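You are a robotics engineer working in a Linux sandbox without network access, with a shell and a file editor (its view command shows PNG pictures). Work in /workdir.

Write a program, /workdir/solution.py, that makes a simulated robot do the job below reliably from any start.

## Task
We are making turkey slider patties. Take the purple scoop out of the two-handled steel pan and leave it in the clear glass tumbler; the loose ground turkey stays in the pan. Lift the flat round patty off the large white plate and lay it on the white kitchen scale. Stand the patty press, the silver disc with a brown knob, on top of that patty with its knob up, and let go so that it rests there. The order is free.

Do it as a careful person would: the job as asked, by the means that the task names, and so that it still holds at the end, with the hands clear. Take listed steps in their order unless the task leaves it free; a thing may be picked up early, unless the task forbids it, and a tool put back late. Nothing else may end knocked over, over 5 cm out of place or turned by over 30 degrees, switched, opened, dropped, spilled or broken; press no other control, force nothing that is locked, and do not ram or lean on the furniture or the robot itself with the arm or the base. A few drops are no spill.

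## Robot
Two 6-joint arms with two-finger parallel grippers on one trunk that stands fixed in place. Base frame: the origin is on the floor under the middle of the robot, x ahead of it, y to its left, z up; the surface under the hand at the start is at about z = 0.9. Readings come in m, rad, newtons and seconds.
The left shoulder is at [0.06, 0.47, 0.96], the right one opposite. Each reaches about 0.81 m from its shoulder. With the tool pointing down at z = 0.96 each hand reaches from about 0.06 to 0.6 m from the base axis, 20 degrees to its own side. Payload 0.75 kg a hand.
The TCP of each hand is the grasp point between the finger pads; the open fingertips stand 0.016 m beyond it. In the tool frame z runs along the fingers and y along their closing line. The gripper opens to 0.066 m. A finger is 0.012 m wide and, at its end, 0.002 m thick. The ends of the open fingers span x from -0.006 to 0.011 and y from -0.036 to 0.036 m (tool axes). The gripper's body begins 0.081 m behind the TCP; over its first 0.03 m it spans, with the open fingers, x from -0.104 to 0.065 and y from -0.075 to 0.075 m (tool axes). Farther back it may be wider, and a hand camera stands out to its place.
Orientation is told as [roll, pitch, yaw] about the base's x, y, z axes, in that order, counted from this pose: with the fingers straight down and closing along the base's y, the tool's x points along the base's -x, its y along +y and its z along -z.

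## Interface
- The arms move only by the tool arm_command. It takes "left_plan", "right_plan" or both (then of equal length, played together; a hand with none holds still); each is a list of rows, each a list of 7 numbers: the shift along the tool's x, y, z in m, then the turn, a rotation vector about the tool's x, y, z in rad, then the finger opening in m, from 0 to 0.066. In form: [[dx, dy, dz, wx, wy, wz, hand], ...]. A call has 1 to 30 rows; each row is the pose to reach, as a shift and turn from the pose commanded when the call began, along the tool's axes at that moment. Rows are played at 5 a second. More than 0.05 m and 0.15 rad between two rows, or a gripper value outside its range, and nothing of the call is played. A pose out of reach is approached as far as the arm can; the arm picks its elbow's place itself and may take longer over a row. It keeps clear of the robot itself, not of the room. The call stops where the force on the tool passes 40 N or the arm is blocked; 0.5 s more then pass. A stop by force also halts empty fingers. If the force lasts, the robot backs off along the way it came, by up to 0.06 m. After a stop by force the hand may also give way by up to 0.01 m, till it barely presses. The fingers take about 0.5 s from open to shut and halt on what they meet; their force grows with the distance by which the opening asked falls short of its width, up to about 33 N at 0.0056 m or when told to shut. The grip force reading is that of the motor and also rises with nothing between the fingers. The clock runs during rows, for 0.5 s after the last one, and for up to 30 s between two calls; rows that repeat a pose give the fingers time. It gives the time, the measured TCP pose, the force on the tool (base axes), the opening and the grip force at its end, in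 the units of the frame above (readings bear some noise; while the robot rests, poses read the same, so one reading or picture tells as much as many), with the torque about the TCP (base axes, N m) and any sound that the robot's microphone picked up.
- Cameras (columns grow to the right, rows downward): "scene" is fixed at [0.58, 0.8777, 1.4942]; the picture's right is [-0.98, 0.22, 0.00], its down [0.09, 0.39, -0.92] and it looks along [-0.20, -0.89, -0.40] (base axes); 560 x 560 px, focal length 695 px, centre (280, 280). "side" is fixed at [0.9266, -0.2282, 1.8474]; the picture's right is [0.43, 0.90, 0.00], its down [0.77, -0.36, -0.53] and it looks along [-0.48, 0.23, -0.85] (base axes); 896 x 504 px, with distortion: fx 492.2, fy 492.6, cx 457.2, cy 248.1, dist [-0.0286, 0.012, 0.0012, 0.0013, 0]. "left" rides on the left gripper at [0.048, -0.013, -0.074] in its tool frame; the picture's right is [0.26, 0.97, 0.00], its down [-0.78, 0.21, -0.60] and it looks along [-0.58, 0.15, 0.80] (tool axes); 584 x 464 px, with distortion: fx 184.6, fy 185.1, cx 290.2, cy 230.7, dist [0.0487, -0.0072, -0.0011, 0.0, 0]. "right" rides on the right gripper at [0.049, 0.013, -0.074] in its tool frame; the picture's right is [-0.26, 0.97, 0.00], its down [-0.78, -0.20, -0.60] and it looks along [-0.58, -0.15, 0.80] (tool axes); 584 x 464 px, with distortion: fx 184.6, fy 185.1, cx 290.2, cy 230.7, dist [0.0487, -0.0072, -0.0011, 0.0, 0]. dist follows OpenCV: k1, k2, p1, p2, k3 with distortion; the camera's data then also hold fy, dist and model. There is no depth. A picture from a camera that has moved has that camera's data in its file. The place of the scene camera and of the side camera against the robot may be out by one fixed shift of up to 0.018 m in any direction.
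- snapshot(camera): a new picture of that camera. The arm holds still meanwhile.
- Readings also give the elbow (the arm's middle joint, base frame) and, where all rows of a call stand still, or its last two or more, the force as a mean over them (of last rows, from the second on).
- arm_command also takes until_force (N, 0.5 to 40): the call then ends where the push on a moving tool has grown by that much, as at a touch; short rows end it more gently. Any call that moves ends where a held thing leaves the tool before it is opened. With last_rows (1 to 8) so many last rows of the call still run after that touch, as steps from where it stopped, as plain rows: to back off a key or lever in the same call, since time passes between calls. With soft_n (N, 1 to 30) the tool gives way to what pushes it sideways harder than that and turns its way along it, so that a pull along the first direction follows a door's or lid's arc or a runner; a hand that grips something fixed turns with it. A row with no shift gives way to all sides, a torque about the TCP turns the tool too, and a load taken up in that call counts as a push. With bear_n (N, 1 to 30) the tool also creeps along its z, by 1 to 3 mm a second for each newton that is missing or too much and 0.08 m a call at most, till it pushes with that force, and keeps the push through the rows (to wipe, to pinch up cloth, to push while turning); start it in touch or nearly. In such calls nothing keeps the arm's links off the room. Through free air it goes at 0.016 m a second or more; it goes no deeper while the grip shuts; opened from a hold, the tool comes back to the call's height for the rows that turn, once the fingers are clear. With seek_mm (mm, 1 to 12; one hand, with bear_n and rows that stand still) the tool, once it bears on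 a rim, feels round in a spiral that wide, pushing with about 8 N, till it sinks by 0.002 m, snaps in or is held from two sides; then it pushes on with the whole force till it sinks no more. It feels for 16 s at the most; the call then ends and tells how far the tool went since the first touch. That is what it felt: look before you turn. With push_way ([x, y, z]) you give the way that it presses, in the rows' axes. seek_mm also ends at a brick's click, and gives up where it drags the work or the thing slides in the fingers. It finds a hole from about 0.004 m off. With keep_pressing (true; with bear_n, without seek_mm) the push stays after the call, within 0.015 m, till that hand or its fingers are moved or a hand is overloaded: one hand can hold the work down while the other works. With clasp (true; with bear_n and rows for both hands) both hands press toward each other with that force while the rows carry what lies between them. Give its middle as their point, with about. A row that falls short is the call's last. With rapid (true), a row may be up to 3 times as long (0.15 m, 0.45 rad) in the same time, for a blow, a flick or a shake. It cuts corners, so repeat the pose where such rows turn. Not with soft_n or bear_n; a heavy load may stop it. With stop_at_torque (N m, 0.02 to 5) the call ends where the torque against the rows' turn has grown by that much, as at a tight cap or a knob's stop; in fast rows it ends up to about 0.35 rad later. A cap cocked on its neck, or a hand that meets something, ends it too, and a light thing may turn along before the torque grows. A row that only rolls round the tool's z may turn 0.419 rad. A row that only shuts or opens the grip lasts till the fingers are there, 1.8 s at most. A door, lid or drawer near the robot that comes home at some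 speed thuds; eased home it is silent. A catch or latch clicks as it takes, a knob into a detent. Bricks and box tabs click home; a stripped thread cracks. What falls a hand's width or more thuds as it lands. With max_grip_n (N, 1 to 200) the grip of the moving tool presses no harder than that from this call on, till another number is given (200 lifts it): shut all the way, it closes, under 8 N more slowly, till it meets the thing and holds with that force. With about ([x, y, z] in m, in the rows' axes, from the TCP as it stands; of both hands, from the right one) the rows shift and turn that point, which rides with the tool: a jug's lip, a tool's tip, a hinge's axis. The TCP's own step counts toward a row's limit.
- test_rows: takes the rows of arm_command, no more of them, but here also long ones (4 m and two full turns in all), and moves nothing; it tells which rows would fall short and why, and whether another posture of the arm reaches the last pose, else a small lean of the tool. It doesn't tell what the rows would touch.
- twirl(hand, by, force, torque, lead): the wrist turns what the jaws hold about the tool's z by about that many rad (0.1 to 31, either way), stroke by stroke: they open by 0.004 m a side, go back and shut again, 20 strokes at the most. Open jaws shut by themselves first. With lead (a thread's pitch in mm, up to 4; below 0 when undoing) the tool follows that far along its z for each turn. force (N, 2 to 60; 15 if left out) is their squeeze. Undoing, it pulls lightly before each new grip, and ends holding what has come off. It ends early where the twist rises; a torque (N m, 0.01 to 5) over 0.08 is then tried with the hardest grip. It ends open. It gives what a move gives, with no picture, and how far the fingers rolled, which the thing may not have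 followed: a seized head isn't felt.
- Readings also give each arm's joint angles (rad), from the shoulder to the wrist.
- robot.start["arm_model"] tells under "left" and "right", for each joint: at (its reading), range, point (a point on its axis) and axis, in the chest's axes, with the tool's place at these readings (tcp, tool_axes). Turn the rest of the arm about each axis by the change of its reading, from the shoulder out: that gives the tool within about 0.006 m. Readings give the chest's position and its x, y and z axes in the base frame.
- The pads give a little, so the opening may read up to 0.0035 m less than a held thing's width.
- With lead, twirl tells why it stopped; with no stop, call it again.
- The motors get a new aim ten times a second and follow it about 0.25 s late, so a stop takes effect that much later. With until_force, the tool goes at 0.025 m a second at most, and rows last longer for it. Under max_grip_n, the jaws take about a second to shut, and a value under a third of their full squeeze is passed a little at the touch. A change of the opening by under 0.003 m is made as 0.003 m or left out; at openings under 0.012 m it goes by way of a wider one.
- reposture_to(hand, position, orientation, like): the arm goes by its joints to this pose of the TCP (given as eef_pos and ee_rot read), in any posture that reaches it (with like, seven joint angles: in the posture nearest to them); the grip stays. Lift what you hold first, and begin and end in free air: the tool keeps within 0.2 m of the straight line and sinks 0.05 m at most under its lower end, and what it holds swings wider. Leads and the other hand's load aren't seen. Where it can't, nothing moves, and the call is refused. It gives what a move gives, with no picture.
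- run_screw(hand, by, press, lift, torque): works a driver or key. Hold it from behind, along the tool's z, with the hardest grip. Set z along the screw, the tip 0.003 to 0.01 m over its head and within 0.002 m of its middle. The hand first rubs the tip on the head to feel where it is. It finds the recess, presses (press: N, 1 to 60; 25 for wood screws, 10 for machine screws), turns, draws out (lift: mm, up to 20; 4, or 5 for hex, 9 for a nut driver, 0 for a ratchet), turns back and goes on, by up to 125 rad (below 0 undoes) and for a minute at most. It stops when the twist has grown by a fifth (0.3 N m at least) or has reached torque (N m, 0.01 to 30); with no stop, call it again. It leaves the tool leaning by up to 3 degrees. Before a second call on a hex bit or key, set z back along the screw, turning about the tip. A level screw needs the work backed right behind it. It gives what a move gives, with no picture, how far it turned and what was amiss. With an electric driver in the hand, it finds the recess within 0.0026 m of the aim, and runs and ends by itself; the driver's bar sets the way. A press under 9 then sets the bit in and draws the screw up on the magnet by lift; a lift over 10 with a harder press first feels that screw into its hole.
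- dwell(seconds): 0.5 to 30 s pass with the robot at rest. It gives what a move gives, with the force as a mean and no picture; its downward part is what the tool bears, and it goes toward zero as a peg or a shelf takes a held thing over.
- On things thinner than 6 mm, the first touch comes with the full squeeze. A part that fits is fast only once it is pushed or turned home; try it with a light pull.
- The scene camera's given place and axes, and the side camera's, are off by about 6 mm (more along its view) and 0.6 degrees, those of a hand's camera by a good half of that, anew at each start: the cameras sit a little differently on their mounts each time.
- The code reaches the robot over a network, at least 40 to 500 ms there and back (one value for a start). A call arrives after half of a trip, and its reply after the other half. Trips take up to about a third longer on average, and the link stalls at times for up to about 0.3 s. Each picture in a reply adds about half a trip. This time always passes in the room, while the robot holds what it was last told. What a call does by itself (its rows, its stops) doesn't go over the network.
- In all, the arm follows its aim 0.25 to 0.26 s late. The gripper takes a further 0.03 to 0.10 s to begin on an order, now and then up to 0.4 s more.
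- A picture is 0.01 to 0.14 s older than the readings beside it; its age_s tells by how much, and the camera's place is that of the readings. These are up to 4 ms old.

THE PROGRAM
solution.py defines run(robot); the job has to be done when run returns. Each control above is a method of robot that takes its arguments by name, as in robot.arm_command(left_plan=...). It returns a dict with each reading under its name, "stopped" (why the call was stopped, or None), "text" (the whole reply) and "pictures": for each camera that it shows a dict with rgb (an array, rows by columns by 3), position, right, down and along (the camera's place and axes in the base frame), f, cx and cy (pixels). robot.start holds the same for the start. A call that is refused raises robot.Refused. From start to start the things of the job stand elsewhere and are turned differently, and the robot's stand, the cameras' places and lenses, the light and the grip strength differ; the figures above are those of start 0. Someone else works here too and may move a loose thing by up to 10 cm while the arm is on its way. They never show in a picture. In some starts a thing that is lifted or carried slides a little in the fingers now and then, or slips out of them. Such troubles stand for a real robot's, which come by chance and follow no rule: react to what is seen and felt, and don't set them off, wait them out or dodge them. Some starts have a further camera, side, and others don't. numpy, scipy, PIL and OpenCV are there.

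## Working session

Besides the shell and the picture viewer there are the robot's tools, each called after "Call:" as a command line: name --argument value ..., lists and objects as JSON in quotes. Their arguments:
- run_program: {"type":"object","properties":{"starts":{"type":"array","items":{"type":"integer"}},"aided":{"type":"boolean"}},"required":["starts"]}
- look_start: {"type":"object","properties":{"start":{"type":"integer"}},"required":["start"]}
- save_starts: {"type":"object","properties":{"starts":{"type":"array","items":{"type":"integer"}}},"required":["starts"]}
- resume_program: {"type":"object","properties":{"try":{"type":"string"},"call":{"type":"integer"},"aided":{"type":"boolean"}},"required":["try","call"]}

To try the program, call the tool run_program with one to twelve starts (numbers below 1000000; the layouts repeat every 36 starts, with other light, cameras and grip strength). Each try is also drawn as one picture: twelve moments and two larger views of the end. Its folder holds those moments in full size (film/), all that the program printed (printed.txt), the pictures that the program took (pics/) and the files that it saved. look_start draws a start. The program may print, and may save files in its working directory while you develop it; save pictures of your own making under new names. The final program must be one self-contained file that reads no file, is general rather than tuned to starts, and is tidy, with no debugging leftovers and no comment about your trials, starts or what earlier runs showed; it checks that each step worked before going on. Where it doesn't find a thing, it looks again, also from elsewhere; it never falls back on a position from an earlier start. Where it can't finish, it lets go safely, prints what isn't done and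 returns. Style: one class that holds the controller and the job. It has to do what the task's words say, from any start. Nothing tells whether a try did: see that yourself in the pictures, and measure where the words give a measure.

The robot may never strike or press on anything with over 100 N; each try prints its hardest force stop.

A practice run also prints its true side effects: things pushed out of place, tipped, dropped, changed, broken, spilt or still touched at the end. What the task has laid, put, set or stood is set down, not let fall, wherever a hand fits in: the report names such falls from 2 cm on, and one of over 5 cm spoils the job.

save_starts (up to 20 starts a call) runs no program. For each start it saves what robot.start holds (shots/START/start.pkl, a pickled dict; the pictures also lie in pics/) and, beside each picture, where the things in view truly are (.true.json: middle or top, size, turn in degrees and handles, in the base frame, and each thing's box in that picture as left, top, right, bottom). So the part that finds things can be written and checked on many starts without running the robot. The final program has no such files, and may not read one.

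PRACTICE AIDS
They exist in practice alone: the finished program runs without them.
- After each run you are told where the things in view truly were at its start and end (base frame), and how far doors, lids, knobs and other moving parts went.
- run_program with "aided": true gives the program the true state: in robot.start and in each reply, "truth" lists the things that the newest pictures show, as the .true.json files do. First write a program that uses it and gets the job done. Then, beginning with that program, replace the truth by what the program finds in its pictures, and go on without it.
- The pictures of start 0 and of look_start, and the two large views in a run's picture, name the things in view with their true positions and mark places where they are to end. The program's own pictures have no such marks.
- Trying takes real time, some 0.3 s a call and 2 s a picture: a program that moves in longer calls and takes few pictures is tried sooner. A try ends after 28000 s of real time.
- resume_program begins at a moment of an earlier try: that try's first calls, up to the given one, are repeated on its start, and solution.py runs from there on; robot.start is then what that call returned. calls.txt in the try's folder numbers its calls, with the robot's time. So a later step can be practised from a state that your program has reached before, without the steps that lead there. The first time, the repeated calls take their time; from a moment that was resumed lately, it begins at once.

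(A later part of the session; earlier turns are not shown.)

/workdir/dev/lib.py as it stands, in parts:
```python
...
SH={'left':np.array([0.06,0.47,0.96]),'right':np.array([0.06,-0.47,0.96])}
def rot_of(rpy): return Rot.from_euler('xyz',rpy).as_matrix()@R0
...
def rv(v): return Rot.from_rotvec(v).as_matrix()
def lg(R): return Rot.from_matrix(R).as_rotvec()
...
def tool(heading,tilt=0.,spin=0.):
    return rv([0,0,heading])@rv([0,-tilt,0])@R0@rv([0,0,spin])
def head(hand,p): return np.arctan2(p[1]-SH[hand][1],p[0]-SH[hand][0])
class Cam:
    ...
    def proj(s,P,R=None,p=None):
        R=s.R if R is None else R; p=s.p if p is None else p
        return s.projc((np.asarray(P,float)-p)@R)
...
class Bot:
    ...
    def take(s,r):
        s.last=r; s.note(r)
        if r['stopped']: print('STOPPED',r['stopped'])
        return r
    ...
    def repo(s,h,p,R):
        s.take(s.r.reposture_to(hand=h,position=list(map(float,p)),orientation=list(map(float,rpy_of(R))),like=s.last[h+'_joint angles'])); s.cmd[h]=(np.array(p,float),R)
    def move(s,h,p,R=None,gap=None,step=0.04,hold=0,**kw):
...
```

View /tmp/a.png

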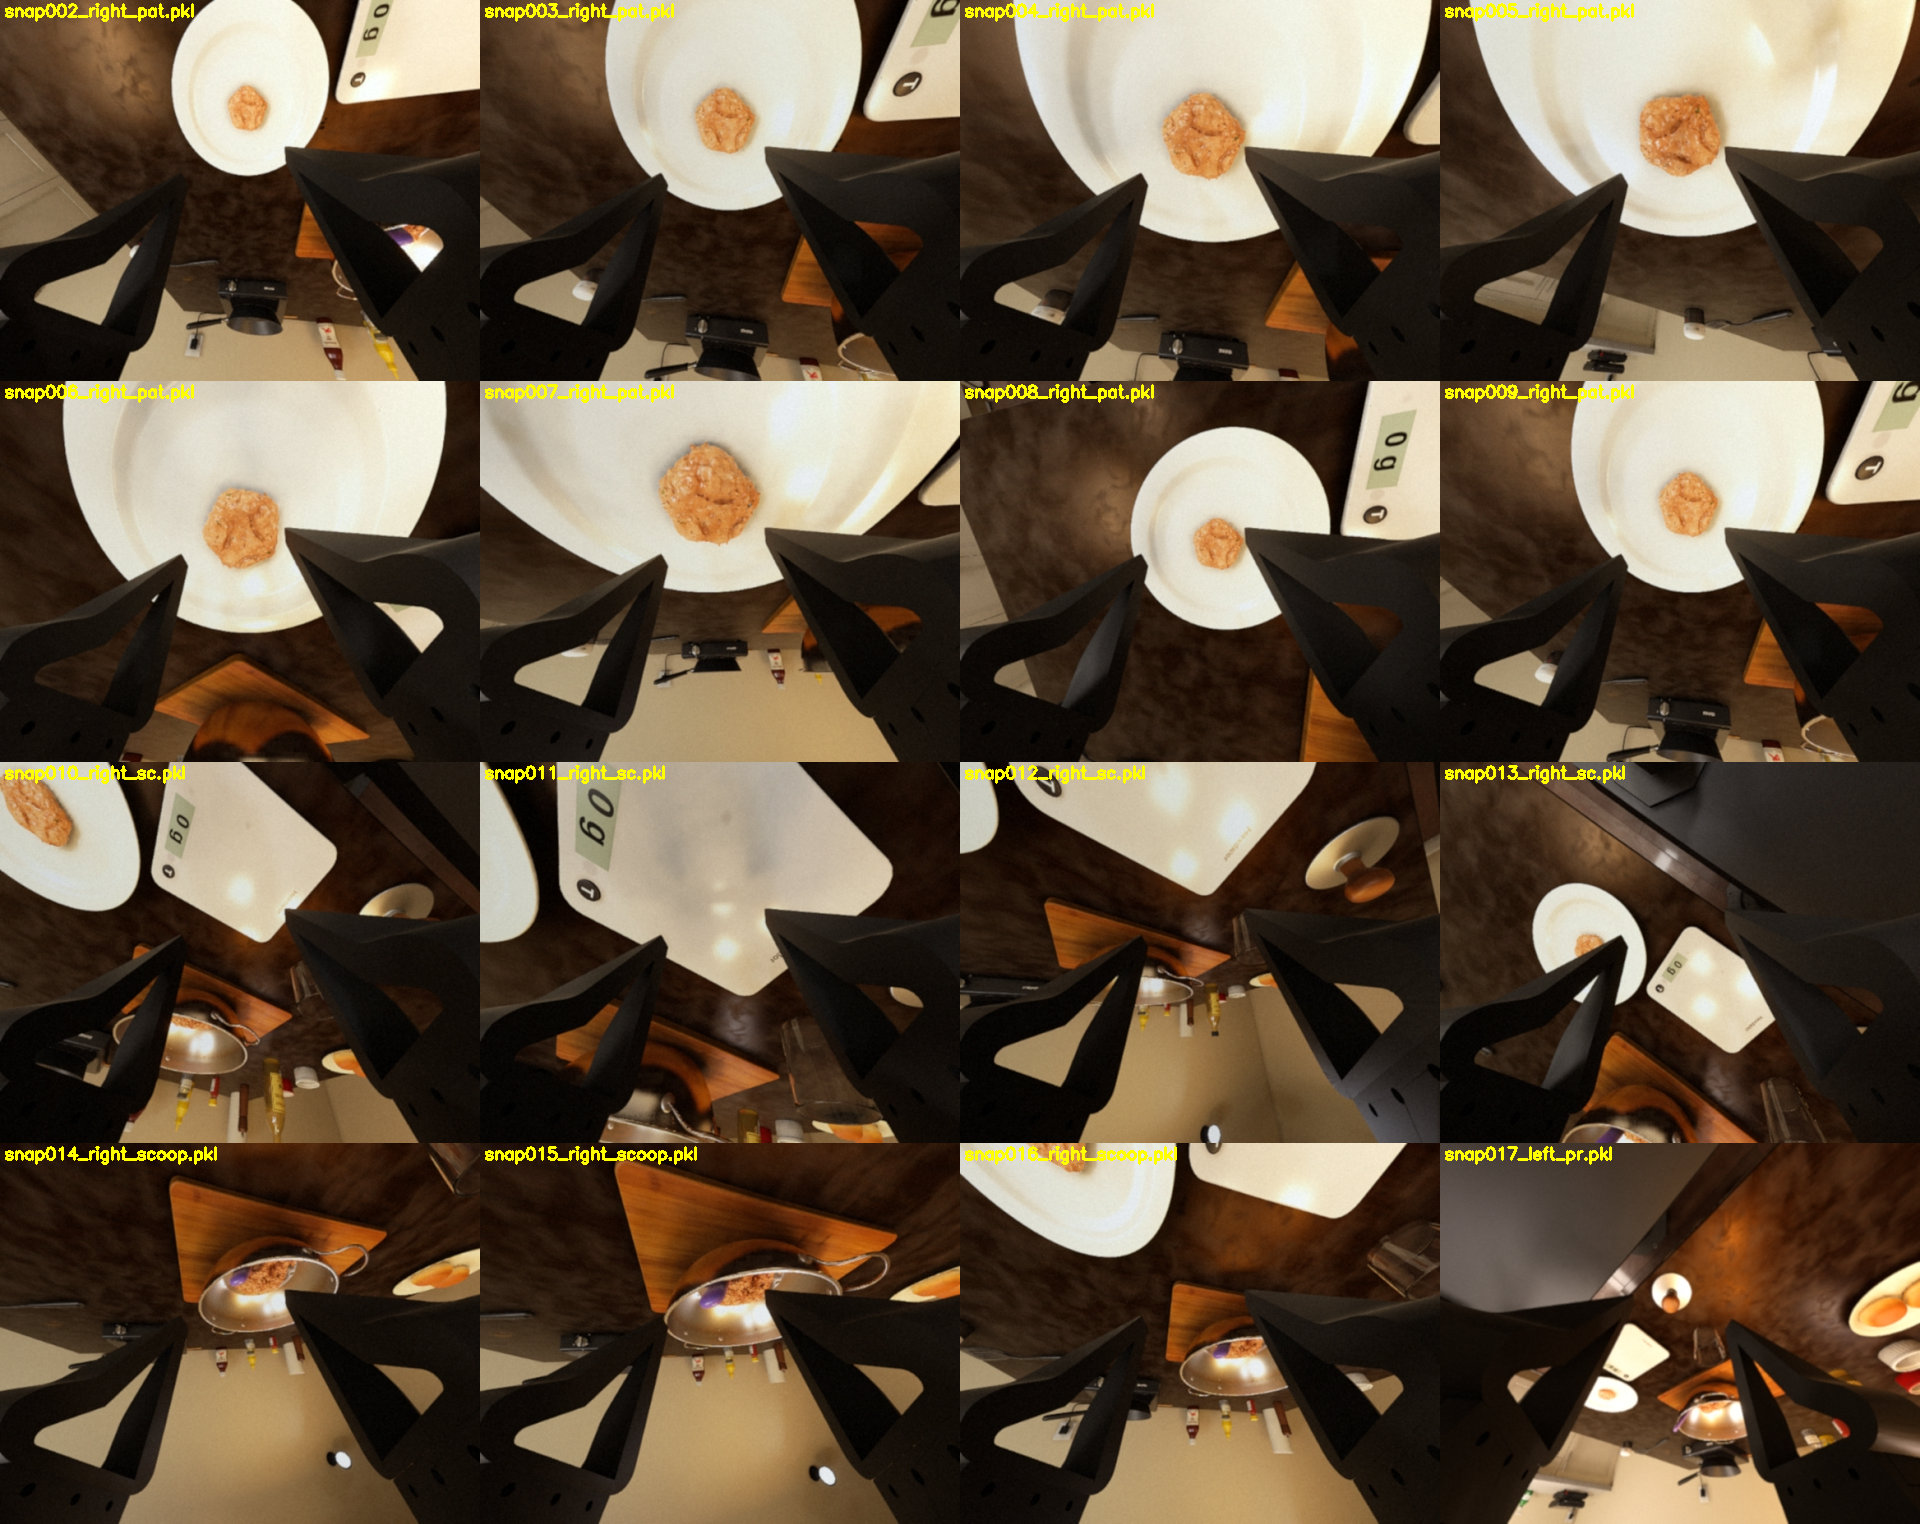

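View /tmp/b.png

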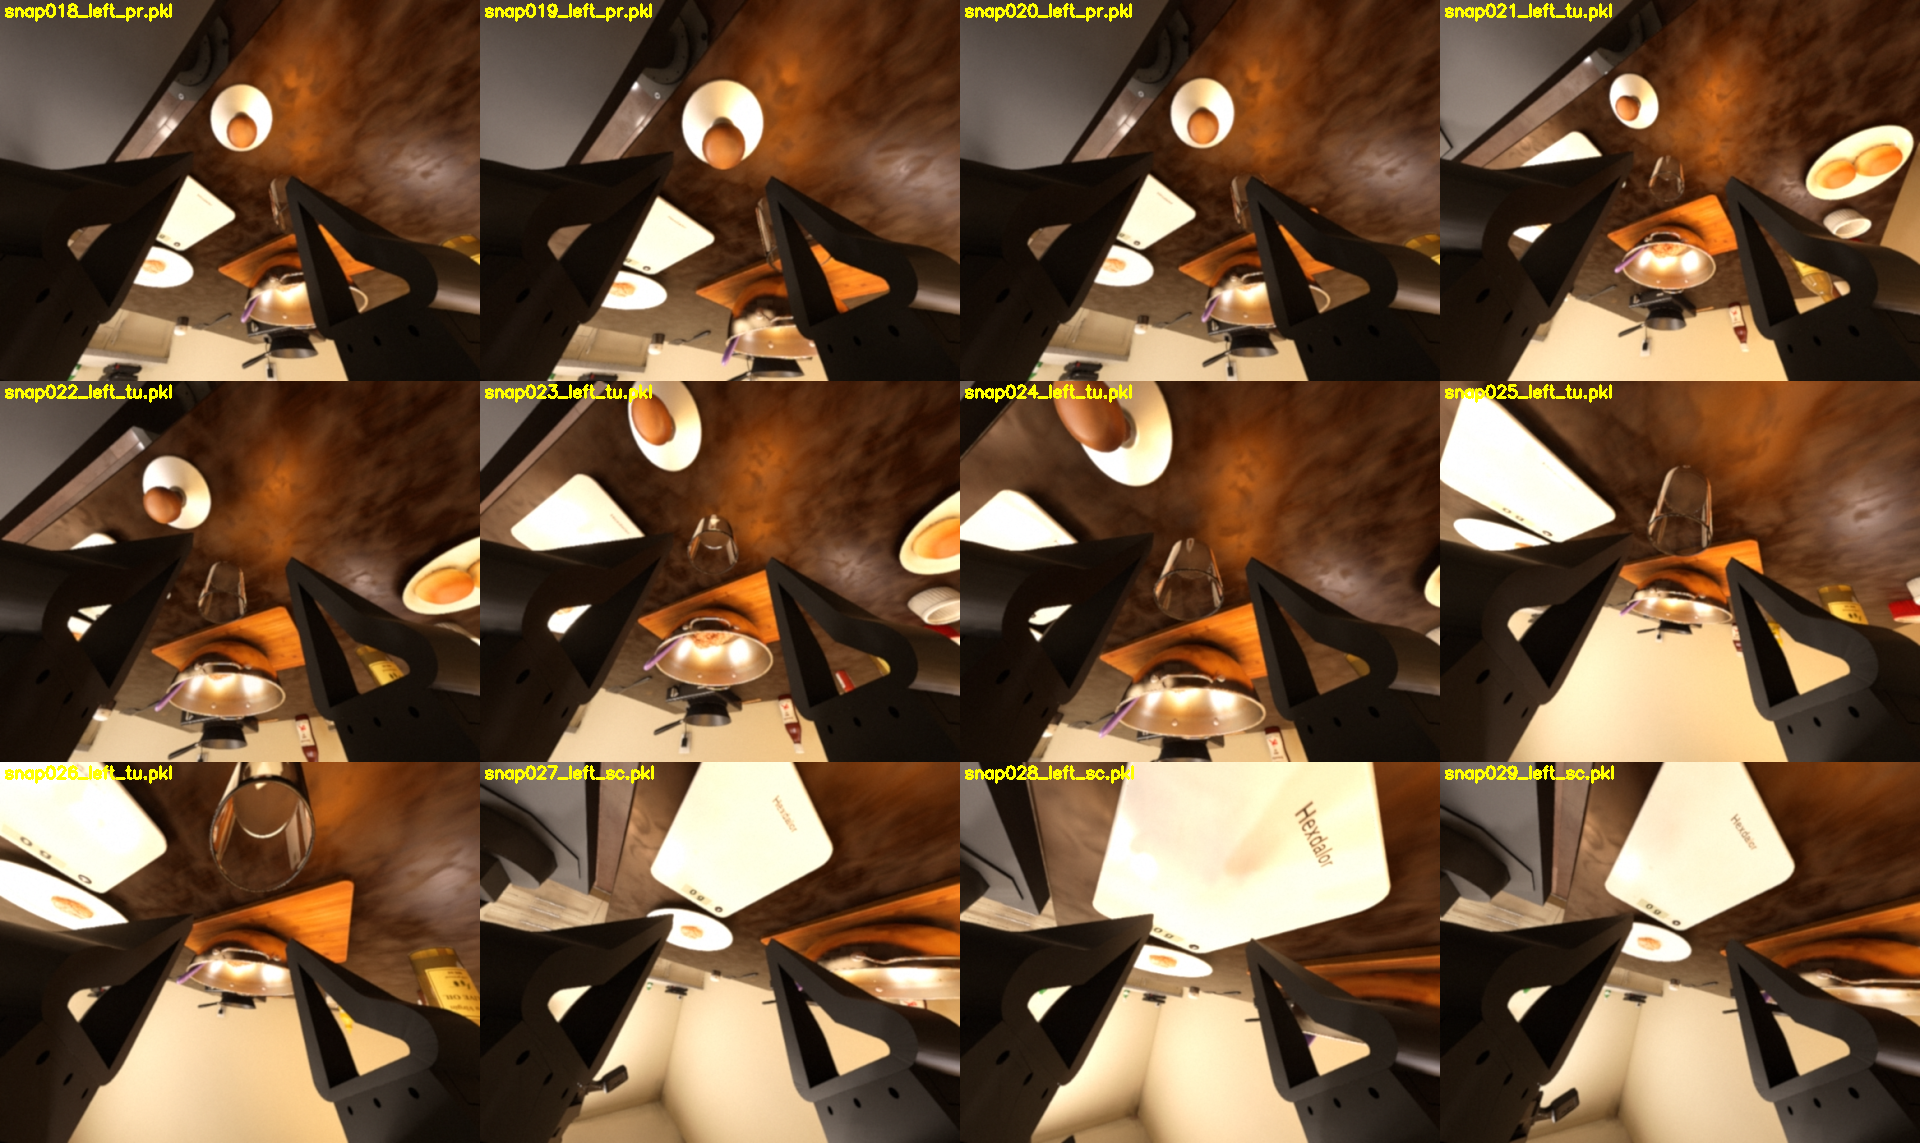

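```bash
cd /workdir; cat > dev/kin.py <<'E'
import sys,glob,pickle; sys.path.insert(0,'dev')
from lib import *
from scipy.optimize import least_squares
def fk(h,q,P):
    s=1 if h=='right' else -1
    L1,a1,L2,L3,dz=P[:5]
    R=rv([0,0,s*q[0]])@rv([0,q[1]+a1,0]); p=SH[h]+[0,0,dz]+R@[0,0,L1]
    R=R@rv([0,q[3]-np.pi/2+P[5],0]); p=p+R@[L2,0,0]
    R=R@rv([s*q[4],0,0])@rv([0,q[5],0])@rv([s*q[6],0,0]); p=p+R@[L3,0,0]
    return p,R@np.array([[0,0,1],[0,1,0],[-1,0,0.]])
if __name__=='__main__':
    D=[]
    for f in glob.glob('runs/004*/snap*.pkl'):
        r=pickle.load(open(f,'rb'))['read']
        for h in SH: D.append((h,r[h+'_joint angles'],r[h+'_eef_pos'],rot_of(r[h+'_ee_rot'])))
    def res(P):
        o=[]
        for h,q,p,R in D:
            a,B=fk(h,q,P); o.append(np.r_[a-p,0.2*lg(B@R.T)])
        return np.ravel(o)
    s=least_squares(res,[0.306,0.197,0.3,0.2,0,0]); print(s.x, s.fun.reshape(-1,6).std(0), abs(s.fun).max())
E
python3 dev/kin.py
cat > dev/truepose.py <<'E'
import sys,glob,pickle; sys.path.insert(0,'dev')
from lib import *
from scipy.optimize import least_squares
from scipy.ndimage import map_coordinates
def circle(c,r,z,n=120):
    a=np.linspace(0,2*np.pi,n,endpoint=False); N=np.c_[np.cos(a),np.sin(a),0*a]
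    return np.r_[c[:2],z]+r*N,N
def rect(c,z,hx=0.085,hy=0.11,r=0.014):
    P=[];N=[]
    for s in(-1,1):
        for t in np.linspace(-1,1,25):
            P+=[[s*hx,t*(hy-r),0],[t*(hx-r),s*hy,0]]; N+=[[s,0,0],[0,s,0]]
    return np.array(P)+np.r_[c[:2],z],np.array(N,float)
def fit(cam,plate,scale,press,draw=False):
    g=cv2.GaussianBlur(cam.rgb[...,2].astype(np.float32),(0,0),0.7)
    P1,N1=circle(plate,0.127,0.9215); P2,N2=rect(scale,0.917)
    near=((cam.p-P2)*N2).sum(1)>0; P2[near,2]=0.904
    P3,N3=circle(press,0.049,0.9015,40)
    P=np.r_[P1,P2,P3];N=np.r_[N1,N2,N3]
    x=np.zeros(6)
    pose=lambda x:(rv(x[:3])@cam.R,cam.p+x[3:])
    for w in(30,20,10,5,3,3):
        R,p=pose(x); c=(P-p)@R; ok=(c[:,2]>0.02)&(np.hypot(c[:,0],c[:,1])<2*c[:,2])
        Q,M=P[ok],N[ok]; uv=cam.proj(Q,R,p); T=np.cross([0,0,1],M)
        t=cam.proj(Q+1e-4*T,R,p)-uv; n=np.c_[t[:,1],-t[:,0]]; n/=np.linalg.norm(n,axis=1)[:,None]
        n*=np.sign(((cam.proj(Q+1e-4*M,R,p)-uv)*n).sum(1))[:,None]
        s=np.arange(-w-2,w+2.01,0.25); S=uv[:,None]+s[None,:,None]*n[:,None]
        v=map_coordinates(g,[S[...,1],S[...,0]],order=1,cval=np.nan)
        d=np.nan_to_num(v[:,:-16]-v[:,16:]); d2=np.nan_to_num(v[:,6:-10]-v[:,10:-6]); k=(d2*(d>50)).argmax(1); i=np.arange(len(k))
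        E=S[i,k+8]; 
        fing=(E[:,1]>170)&(abs(E[:,0]-290)>45+(E[:,1]-200)*0.3)
        good=(d[i,k]>60)&~fing
        if good.sum()<25: return None
        f=lambda x:np.r_[((cam.proj(Q[good],*pose(x))-E[good])*n[good]).sum(1),x[:3]/0.1,x[3:]/0.03]
        so=least_squares(f,x,loss='cauchy',f_scale=max(w/6,0.5)); x=so.x
    sd=np.sqrt(np.diag(np.linalg.inv(so.jac.T@so.jac)))*0.5
    return pose(x),np.median(abs(so.fun)),good.sum(),sd
if __name__=='__main__':
  np.set_printoptions(precision=1,suppress=True,linewidth=200)
  for f in sorted(glob.glob(sys.argv[1]+'/snap*.pkl')):
    r=pickle.load(open(f,'rb')); cam=Cam(r['pic']); T=r['truth']; h=r['cam']
    if h not in SH: continue
    pl=np.array(T['white patty plate']['centre']) if 'white patty plate' in T else np.array(T['turkey patty']['centre'])
    o=fit(cam,pl,pl+[-0.08,0.25,0],np.array(T['patty press']['centre']))
    if o is None or o[3][3:].max()>0.003: continue
    (R,p),e,n,sd=o
    tp=np.array(r['read'][h+'_eef_pos']); tR=rot_of(r['read'][h+'_ee_rot'])
    D=R@cam.R.T; tt=p+D@(tp-cam.p); A=rv([0,0,head(h,tp)])
    print(f[-20:-4].ljust(16),f'{e:.2f} {n:3d}','rot(arm)',np.degrees(A.T@lg(D)),'rot(tool)',np.degrees(tR.T@lg(D)),'tcp(arm)',A.T@(tt-tp)*1000,'sd',sd[3:]*1000,'q',np.array(r['read'][h+'_joint angles'])[[0,1,3,5,6]])
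E
for s in 0 5 7; do python3 dev/truepose.py runs/004_start$s; echo; done
```

```text
[ 3.05598160e-01  1.95786925e-01  3.00109598e-01  1.99679712e-01
 -6.83617306e-05 -1.96621390e-01] [0.00022436 0.00024305 0.00029588 0.00016449 0.00023687 0.00024684] 0.0009789256983963046
nap003_right_pat 0.67  77 rot(arm) [-9.7 -3.9 -6.3] rot(tool) [ 9.4 -3.9  6.7] tcp(arm) [-12.6  13.3  -9.4] sd [1.9 2.1 0.5] q [0.2 0.2 1.4 1.6 0. ]
nap004_right_pat 0.19  48 rot(arm) [-4.8  0.2 11.5] rot(tool) [  5.    0.1 -11.4] tcp(arm) [ 3.3  0.5 -4.8] sd [1.9 2.  0.5] q [0.2 0.2 1.6 1.3 0. ]
nap005_right_pat 0.22  44 rot(arm) [-4.5  0.4  0.2] rot(tool) [ 3.4 -2.9 -0.1] tcp(arm) [ 5.3 -2.2 -4.8] sd [2.7 2.2 0.5] q [0.2 0.2 1.6 1.4 0.8]
nap006_right_pat 0.22  46 rot(arm) [-4.6  0.7  0.1] rot(tool) [2.8 3.8 0.1] tcp(arm) [ 1.1 -2.3 -4.6] sd [2.2 2.4 0.4] q [ 0.2  0.2  1.6  1.4 -0.8]
nap009_right_pat 0.67  79 rot(arm) [-9.5 -4.  -6.1] rot(tool) [ 9.2 -4.   6.5] tcp(arm) [-13.   12.8  -9. ] sd [1.5 1.8 0.5] q [0.2 0.2 1.4 1.6 0. ]
snap010_right_sc 0.22 115 rot(arm) [-4.6  1.1 -3.7] rot(tool) [4.6 1.1 3.7] tcp(arm) [ 5.2  0.2 -7.3] sd [0.8 0.8 0.3] q [0.9 0.5 0.8 1.9 0. ]
snap011_right_sc 0.26  59 rot(arm) [-4.5  0.9 -2. ] rot(tool) [4.4 0.9 2.2] tcp(arm) [ 3.8 -2.7 -7.1] sd [0.5 0.6 0.2] q [0.9 0.5 1.2 1.5 0. ]
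snap012_right_sc 0.19  90 rot(arm) [-4.4  1.3 -2. ] rot(tool) [ 4.9  1.3 -0.1] tcp(arm) [ 8.5  4.2 -7.8] sd [1.  0.7 0.5] q [0.9 0.1 1.4 1.1 0. ]
snap013_right_sc 0.23 118 rot(arm) [-5.7  1.5 -2.5] rot(tool) [4.3 1.5 4.5] tcp(arm) [ 6.3 -3.3 -4.3] sd [2.4 0.6 1.4] q [0.9 0.1 1.3 2.1 0. ]
p016_right_scoop 0.19  89 rot(arm) [-3.8  0.9 -3.5] rot(tool) [4.5 0.9 2.5] tcp(arm) [ 6.2  1.1 -6.4] sd [2.1 0.7 0.4] q [ 0.5  0.4  0.9  1.7 -0. ]
/snap018_left_pr 0.24 129 rot(arm) [ 0.2 -1.2 -1.2] rot(tool) [-0.2 -1.2  1.2] tcp(arm) [-4.9 -9.2 -1.4] sd [2.9 1.5 0.9] q [ 1.   0.3  1.1  1.8 -0. ]
/snap019_left_pr 0.25 115 rot(arm) [-0.3 -1.1 -1. ] rot(tool) [ 0.3 -1.1  1. ] tcp(arm) [-4.4 -7.3 -1.7] sd [1.9 1.1 0.7] q [ 1.   0.2  1.4  1.6 -0. ]
/snap020_left_pr 0.24 128 rot(arm) [-0.1 -1.1 -1.2] rot(tool) [ 0.1 -1.1  1.2] tcp(arm) [-4.7 -8.  -1.2] sd [2.8 1.4 0.9] q [ 1.   0.3  1.1  1.8 -0. ]
/snap027_left_sc 0.23 154 rot(arm) [-0.1 -0.7 -1.1] rot(tool) [ 0.7 -0.7  0.9] tcp(arm) [-4.2 -7.   0.5] sd [0.6 0.4 0.5] q [1.1 0.4 1.  1.1 0. ]
/snap028_left_sc 0.25 122 rot(arm) [ 0.5 -0.7 -1. ] rot(tool) [ 0.1 -0.8  1.1] tcp(arm) [-2.3 -8.2 -0.6] sd [0.4 0.2 0.5] q [1.1 0.6 1.  0.9 0. ]
/snap029_left_sc 0.24 146 rot(arm) [ 0.  -0.7 -1.2] rot(tool) [ 0.6 -0.7  1. ] tcp(arm) [-4.  -7.2  0.5] sd [0.6 0.3 0.5] q [1.1 0.5 1.  1.1 0. ]

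nap002_right_pat 0.32 136 rot(arm) [-1.6 -2.9  1. ] rot(tool) [ 1.6 -2.9 -1. ] tcp(arm) [-9.3  4.7 -3.6] sd [1.8 0.8 0.5] q [0.5 0.4 0.8 2.  0. ]
nap003_right_pat 0.23  78 rot(arm) [-1.6 -0.7  4.2] rot(tool) [ 1.8 -0.7 -4.1] tcp(arm) [-0.3  3.6 -1.8] sd [2.3 2.3 0.6] q [0.5 0.3 1.3 1.6 0. ]
nap004_right_pat 0.15  53 rot(arm) [-1.  -0.3  8.8] rot(tool) [ 1.3 -0.3 -8.8] tcp(arm) [ 0.6  1.2 -1.6] sd [1.7 1.8 0.4] q [0.5 0.3 1.5 1.4 0. ]
nap005_right_pat 0.10  44 rot(arm) [-1.1 -0.2  0.1] rot(tool) [ 0.6 -0.9 -0. ] tcp(arm) [ 2.   0.2 -1.8] sd [2.3 2.4 0.4] q [0.5 0.3 1.5 1.4 0.8]
nap006_right_pat 0.14  52 rot(arm) [-1.  -0.1  2. ] rot(tool) [ 0.8  0.7 -1.9] tcp(arm) [-0.3  1.4 -1.8] sd [1.8 1.7 0.4] q [ 0.5  0.3  1.5  1.4 -0.8]
nap007_right_pat 0.17  37 rot(arm) [-1.4 -0.  -7.4] rot(tool) [ 3.9 -0.1  6.5] tcp(arm) [ 0.7  1.7 -0.4] sd [2.9 2.8 0.7] q [ 0.5  0.1  1.8  0.9 -0. ]
nap008_right_pat 0.24  97 rot(arm) [-2.6 -0.6  2.5] rot(tool) [ 3.4 -0.6 -1.3] tcp(arm) [ 0.6  8.3 -3.7] sd [2.2 2.3 0.2] q [0.5 0.6 0.8 2.2 0. ]
nap009_right_pat 0.23  77 rot(arm) [-1.3 -0.6  4.8] rot(tool) [ 1.5 -0.6 -4.8] tcp(arm) [ 0.3  2.6 -2. ] sd [2.7 2.8 0.6] q [0.5 0.3 1.3 1.6 0. ]
snap010_right_sc 0.23 102 rot(arm) [-1.2  0.2  0.9] rot(tool) [ 1.2  0.2 -0.8] tcp(arm) [ 4.6  3.8 -2.5] sd [1.  0.7 0.3] q [0.9 0.8 0.3 2.1 0. ]
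snap011_right_sc 0.22  59 rot(arm) [-1.6 -0.4  1.4] rot(tool) [ 1.6 -0.5 -1.3] tcp(arm) [ 1.2  3.3 -2.8] sd [1.3 0.4 0.2] q [0.9 0.6 1.  1.6 0. ]
snap012_right_sc 0.24 102 rot(arm) [-1.9  0.5  1.1] rot(tool) [ 1.2  0.4 -1.8] tcp(arm) [ 3.5  4.2 -0.6] sd [0.9 0.7 0.6] q [0.9 0.2 1.3 1.1 0. ]
snap013_right_sc 0.17 116 rot(arm) [-1.  -0.5  1.5] rot(tool) [ 1.5 -0.6 -1. ] tcp(arm) [ 1.   2.5 -4.9] sd [1.2 0.8 0.9] q [0.9 0.3 1.1 2.1 0. ]
p016_right_scoop 0.22  94 rot(arm) [-1.4  0.3  1.1] rot(tool) [ 1.   0.3 -1.4] tcp(arm) [ 4.8  2.6 -1.5] sd [2.5 0.6 0.4] q [ 0.5  0.4  0.9  1.6 -0. ]
/snap023_left_tu 0.24  92 rot(arm) [-5.4 -2.8 -0.7] rot(tool) [ 5.3 -2.8  0.8] tcp(arm) [ -7.4  10.2 -14.5] sd [1.6 0.5 1.2] q [ 0.5  0.5  0.5  2.1 -0. ]
/snap026_left_tu 0.17  68 rot(arm) [-2.9 -1.4  0.8] rot(tool) [ 2.2 -1.5 -2.1] tcp(arm) [-1.8 -1.5  8.8] sd [1.6 1.7 2.1] q [ 0.5  0.3  1.2  1.2 -0. ]
/snap027_left_sc 0.23 161 rot(arm) [-3.3 -1.6  1. ] rot(tool) [ 2.3 -1.6 -2.6] tcp(arm) [-3.1 -1.5  5.2] sd [0.6 0.5 0.4] q [1.  0.2 1.3 1.  0. ]
/snap028_left_sc 0.25 108 rot(arm) [-3.  -1.6  1.9] rot(tool) [ 1.4 -1.6 -3.2] tcp(arm) [-2.6  0.2  4.7] sd [0.4 0.4 0.2] q [1.  0.4 1.4 0.8 0. ]
/snap029_left_sc 0.24 159 rot(arm) [-3.3 -1.5  1.1] rot(tool) [ 2.2 -1.5 -2.6] tcp(arm) [-2.7 -1.7  5.3] sd [0.6 0.5 0.4] q [1.  0.2 1.3 1.  0. ]

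nap003_right_pat 0.61  88 rot(arm) [-6.5 -4.8 -1.9] rot(tool) [ 6.4 -4.8  2.2] tcp(arm) [-13.   15.4  -1.3] sd [1.5 2.1 0.5] q [0.2 0.2 1.4 1.6 0. ]
nap004_right_pat 0.20  53 rot(arm) [-1.6 -0.  12.3] rot(tool) [  1.8  -0.  -12.3] tcp(arm) [4.1 1.5 3.2] sd [2.1 2.1 0.5] q [0.2 0.2 1.6 1.3 0. ]
nap005_right_pat 0.13  46 rot(arm) [-1.6  0.1  0.1] rot(tool) [ 1.2 -1.  -0.1] tcp(arm) [ 3.7 -1.6  3. ] sd [2.5 2.2 0.4] q [0.2 0.2 1.6 1.3 0.8]
nap006_right_pat 0.14  47 rot(arm) [-0.9 -0.4  0.1] rot(tool) [ 1.   0.4 -0. ] tcp(arm) [0.8 0.7 2.9] sd [2.2 2.5 0.4] q [ 0.2  0.2  1.6  1.3 -0.8]
nap007_right_pat 0.18  43 rot(arm) [-1.6 -0.4  1.4] rot(tool) [ 1.  -0.4 -1.9] tcp(arm) [0.5 0.3 3.4] sd [2.7 2.4 0.7] q [ 0.2 -0.   2.   0.8 -0. ]
nap009_right_pat 0.61  87 rot(arm) [-5.9 -4.8 -1.9] rot(tool) [ 5.8 -4.8  2.1] tcp(arm) [-13.2  13.4  -1.5] sd [1.5 1.9 0.5] q [ 0.2  0.2  1.4  1.6 -0. ]
snap010_right_sc 0.23 123 rot(arm) [-0.9 -0.4  1.4] rot(tool) [ 1.  -0.4 -1.4] tcp(arm) [ 2.1 -0.8  4.4] sd [1.  1.2 0.3] q [0.9 0.5 0.8 1.9 0. ]
snap011_right_sc 0.21  59 rot(arm) [-1.9 -0.2  1.9] rot(tool) [ 1.9 -0.2 -1.8] tcp(arm) [2.7 1.4 3.2] sd [0.6 0.6 0.4] q [0.9 0.4 1.2 1.5 0. ]
snap012_right_sc 0.19  84 rot(arm) [-2.7  0.1  1.1] rot(tool) [ 1.9  0.1 -2.2] tcp(arm) [2.1 4.4 3.9] sd [1.4 0.6 0.7] q [0.9 0.1 1.4 1.1 0. ]
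snap013_right_sc 0.23 120 rot(arm) [-1.  -0.6  1.6] rot(tool) [ 1.5 -0.6 -1.1] tcp(arm) [2.1 0.8 1.3] sd [2.  0.5 1. ] q [0.9 0.1 1.3 2.1 0. ]
p016_right_scoop 0.16  94 rot(arm) [-1.5 -0.1  1.1] rot(tool) [ 1.2 -0.1 -1.4] tcp(arm) [2.9 0.2 3.6] sd [2.1 0.8 0.4] q [0.5 0.4 0.8 1.7 0. ]
/snap025_left_tu 0.25  68 rot(arm) [-5.5 -0.8  0.2] rot(tool) [ 4.8 -0.8 -2.6] tcp(arm) [ -1.1   9.2 -21. ] sd [0.9 0.4 0.9] q [0.7 0.1 1.5 1.1 0. ]
/snap026_left_tu 0.21  76 rot(arm) [-1.8  0.7 -0. ] rot(tool) [ 1.6  0.7 -0.8] tcp(arm) [-19.5  14.1  20.1] sd [1.6 0.8 2.3] q [ 0.7  0.4  1.1  1.2 -0. ]
/snap027_left_sc 0.25 150 rot(arm) [-3.9  0.9 -0.4] rot(tool) [ 3.5  1.  -1.8] tcp(arm) [-5.5  9.  -0. ] sd [0.7 0.4 0.5] q [1.1 0.4 1.  1.1 0. ]
/snap028_left_sc 0.24 118 rot(arm) [-2.8  0.9  0.4] rot(tool) [ 2.1  1.  -1.9] tcp(arm) [-3.8  7.3 -0.8] sd [0.6 0.2 0.5] q [1.1 0.6 1.  0.9 0. ]
/snap029_left_sc 0.24 145 rot(arm) [-3.8  0.9 -0.3] rot(tool) [ 3.3  1.  -1.8] tcp(arm) [-5.5  8.3 -0.1] sd [0.6 0.3 0.5] q [1.1 0.5 1.  1.1 0. ]
```

```bash
cd /workdir; cat >> dev/lib.py <<'E'
L1,BEND,L2,L3=0.30594,0.19740,0.3,0.1997
SG={'left':-1,'right':1}
TOOLQ=np.array([[0,0,1],[0,1,0],[-1,0,0.]])
def fk(h,q):
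    s=SG[h]; R=rv([0,0,s*q[0]]); p=SH[h]+R@[L1*np.sin(q[1]+BEND),0,L1*np.cos(q[1]+BEND)]
    R=R@rv([0,q[1]+q[2]-np.pi/2,0]); p=p+R@[L2,0,0]
    R=R@rv([s*q[3],0,0])@rv([0,q[4],0])@rv([s*q[5],0,0])
    return p+R@[L3,0,0],R@TOOLQ
def ik(h,p,R):
    s=SG[h]; w=p-L3*R[:,2]-SH[h]; a=np.arctan2(w[1],w[0]); r=np.hypot(w[0],w[1]); d=np.hypot(r,w[2])
    if d>L1+L2-0.002: return None
    e=np.arccos((d*d-L1*L1-L2*L2)/(2*L1*L2)); u=np.arctan2(r,w[2])-np.arctan2(L2*np.sin(e),L1+L2*np.cos(e))
    M=(rv([0,0,a])@rv([0,u+e-np.pi/2,0])).T@R@TOOLQ.T
    x,y,z=Rot.from_matrix(M).as_euler('XYX')
    if abs(x)>np.pi/2: x,y,z=x-np.sign(x)*np.pi,-y,z-np.sign(z)*np.pi
    return np.array([s*a,u-BEND,e+BEND,s*x,y,s*z])
def q6(r,h): return np.array(r[h+'_joint angles'])[[0,1,3,4,5,6]]
E
cat > solution.py <<'E'
import sys; sys.path.insert(0,'/workdir/dev')
from lib import *
def run(robot):
    b=Bot(robot); D=[]
    b.repo('left',[0.3,0.55,1.2],tool(0))
    h='right'
    def rec(tag): D.append(dict(tag=tag,qc=ik(h,*b.cmd[h]),q=q6(b.last,h),qp=ik(h,*b.pose(h)),t=b.last['time_s'],F=b.last[h+'_force'],T=b.last[h+'_wrist_torque']))
    for p,tl in (([0.45,-0.4,1.05],0.),([0.65,-0.6,1.1],0.9)):
        b.repo(h,p,tool(head(h,p),tl)); rec('repo')
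        q0=ik(h,*b.cmd[h])
        for k in range(3):
            b.take(robot.dwell(seconds=3)); rec('dwell')
        for d in [1,2,3,4,5,6,5,4,3,2,1,0,-1,-2,-3,-4,-3,-2,-1,0,1,2]:
            b.move(h,*fk(h,q0+0.008*d*np.array([1,1,-1,1,1,1]))); rec('step')
        for d in [8,-8,6,-5,4,-3,2,-1,0]:
            b.move(h,*fk(h,q0+0.008*d*np.array([1,1,-1,1,1,1]))); rec('osc')
    pickle.dump(D,open('fric.pkl','wb'))
E
```

```text
(no output)
```

Call:
run_program --starts '[1,3]'

```text
start 1: the program ran to its end; ended at 80 s after 71 calls; force stops 0; side effects: none; picture: runs/005_start1/film.png
truly, at the start (base frame, m): purple portion scoop middle [0.654, -0.073, 0.984], turned 45.0 degrees; tumbler middle [0.478, 0.178, 0.946], turned 65.0 degrees; turkey patty middle [0.45, -0.33, 0.915]; kitchen scale pan top [0.37, -0.062, 0.918], turned 0.0 degrees; patty press middle [0.303, 0.155, 0.937], turned -158.0 degrees; kitchen scale tare button middle [0.425, -0.166, 0.919], slid to -0.0 (shut 0.0, open 0.002); kitchen scale middle [0.37, -0.08, 0.909], turned 0.0 degrees; white patty plate middle [0.45, -0.33, 0.912], turned -90.0 degrees
truly, at the end (base frame, m): purple portion scoop middle [0.654, -0.073, 0.984], turned 45.0 degrees; tumbler middle [0.478, 0.178, 0.946], turned 65.0 degrees; turkey patty middle [0.45, -0.33, 0.915]; kitchen scale pan top [0.37, -0.062, 0.918], turned 0.0 degrees; patty press middle [0.303, 0.155, 0.937], turned -158.0 degrees; dial middle [0.86, -0.72, 0.948], turned to 0.0 degrees (shut 0.0, open 355.0); kitchen timer middle [0.86, -0.72, 0.917], turned -90.0 degrees; white patty plate middle [0.45, -0.33, 0.912], turned -90.0 degrees; turner middle [0.995, -0.64, 0.91], turned -82.0 degrees
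truly, parts that move: kitchen scale tare button slides from 0 (shut) to 2 (open) mm: -0 at the start, -0 to -0 on the way, -0 at the end; dial turns from 0 (shut) to 355 (open) degrees: 0 at the start, 0 to 0 on the way, 0 at the end

start 3: the program ran to its end; ended at 81 s after 71 calls; force stops 0; side effects: none; picture: runs/005_start3/film.png
truly, at the start (base frame, m): purple portion scoop middle [0.654, -0.123, 0.984], turned 45.0 degrees; tumbler middle [0.466, 0.096, 0.946], turned -3.0 degrees; turkey patty middle [0.45, -0.38, 0.915]; kitchen scale pan top [0.37, -0.112, 0.918], turned 0.0 degrees; patty press middle [0.311, 0.091, 0.937], turned 85.0 degrees; kitchen scale middle [0.37, -0.13, 0.909], turned 0.0 degrees; kitchen scale tare button middle [0.425, -0.216, 0.919], slid to -0.0 (shut 0.0, open 0.002); white patty plate middle [0.45, -0.38, 0.912], turned -90.0 degrees
truly, at the end (base frame, m): purple portion scoop middle [0.654, -0.123, 0.984], turned 45.0 degrees; tumbler middle [0.466, 0.096, 0.946], turned -3.0 degrees; turkey patty middle [0.45, -0.38, 0.915]; kitchen scale pan top [0.37, -0.112, 0.918], turned 0.0 degrees; patty press middle [0.311, 0.091, 0.937], turned 85.0 degrees; dial middle [0.86, -0.77, 0.948], turned to 0.0 degrees (shut 0.0, open 355.0); kitchen timer middle [0.86, -0.77, 0.917], turned -90.0 degrees; white patty plate middle [0.45, -0.38, 0.912], turned -90.0 degrees; turner middle [0.995, -0.69, 0.91], turned -82.0 degrees
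truly, parts that move: kitchen scale tare button slides from 0 (shut) to 2 (open) mm: -0 at the start, -0 to -0 on the way, -0 at the end; dial turns from 0 (shut) to 355 (open) degrees: 0 at the start, 0 to 0 on the way, 0 at the end
```

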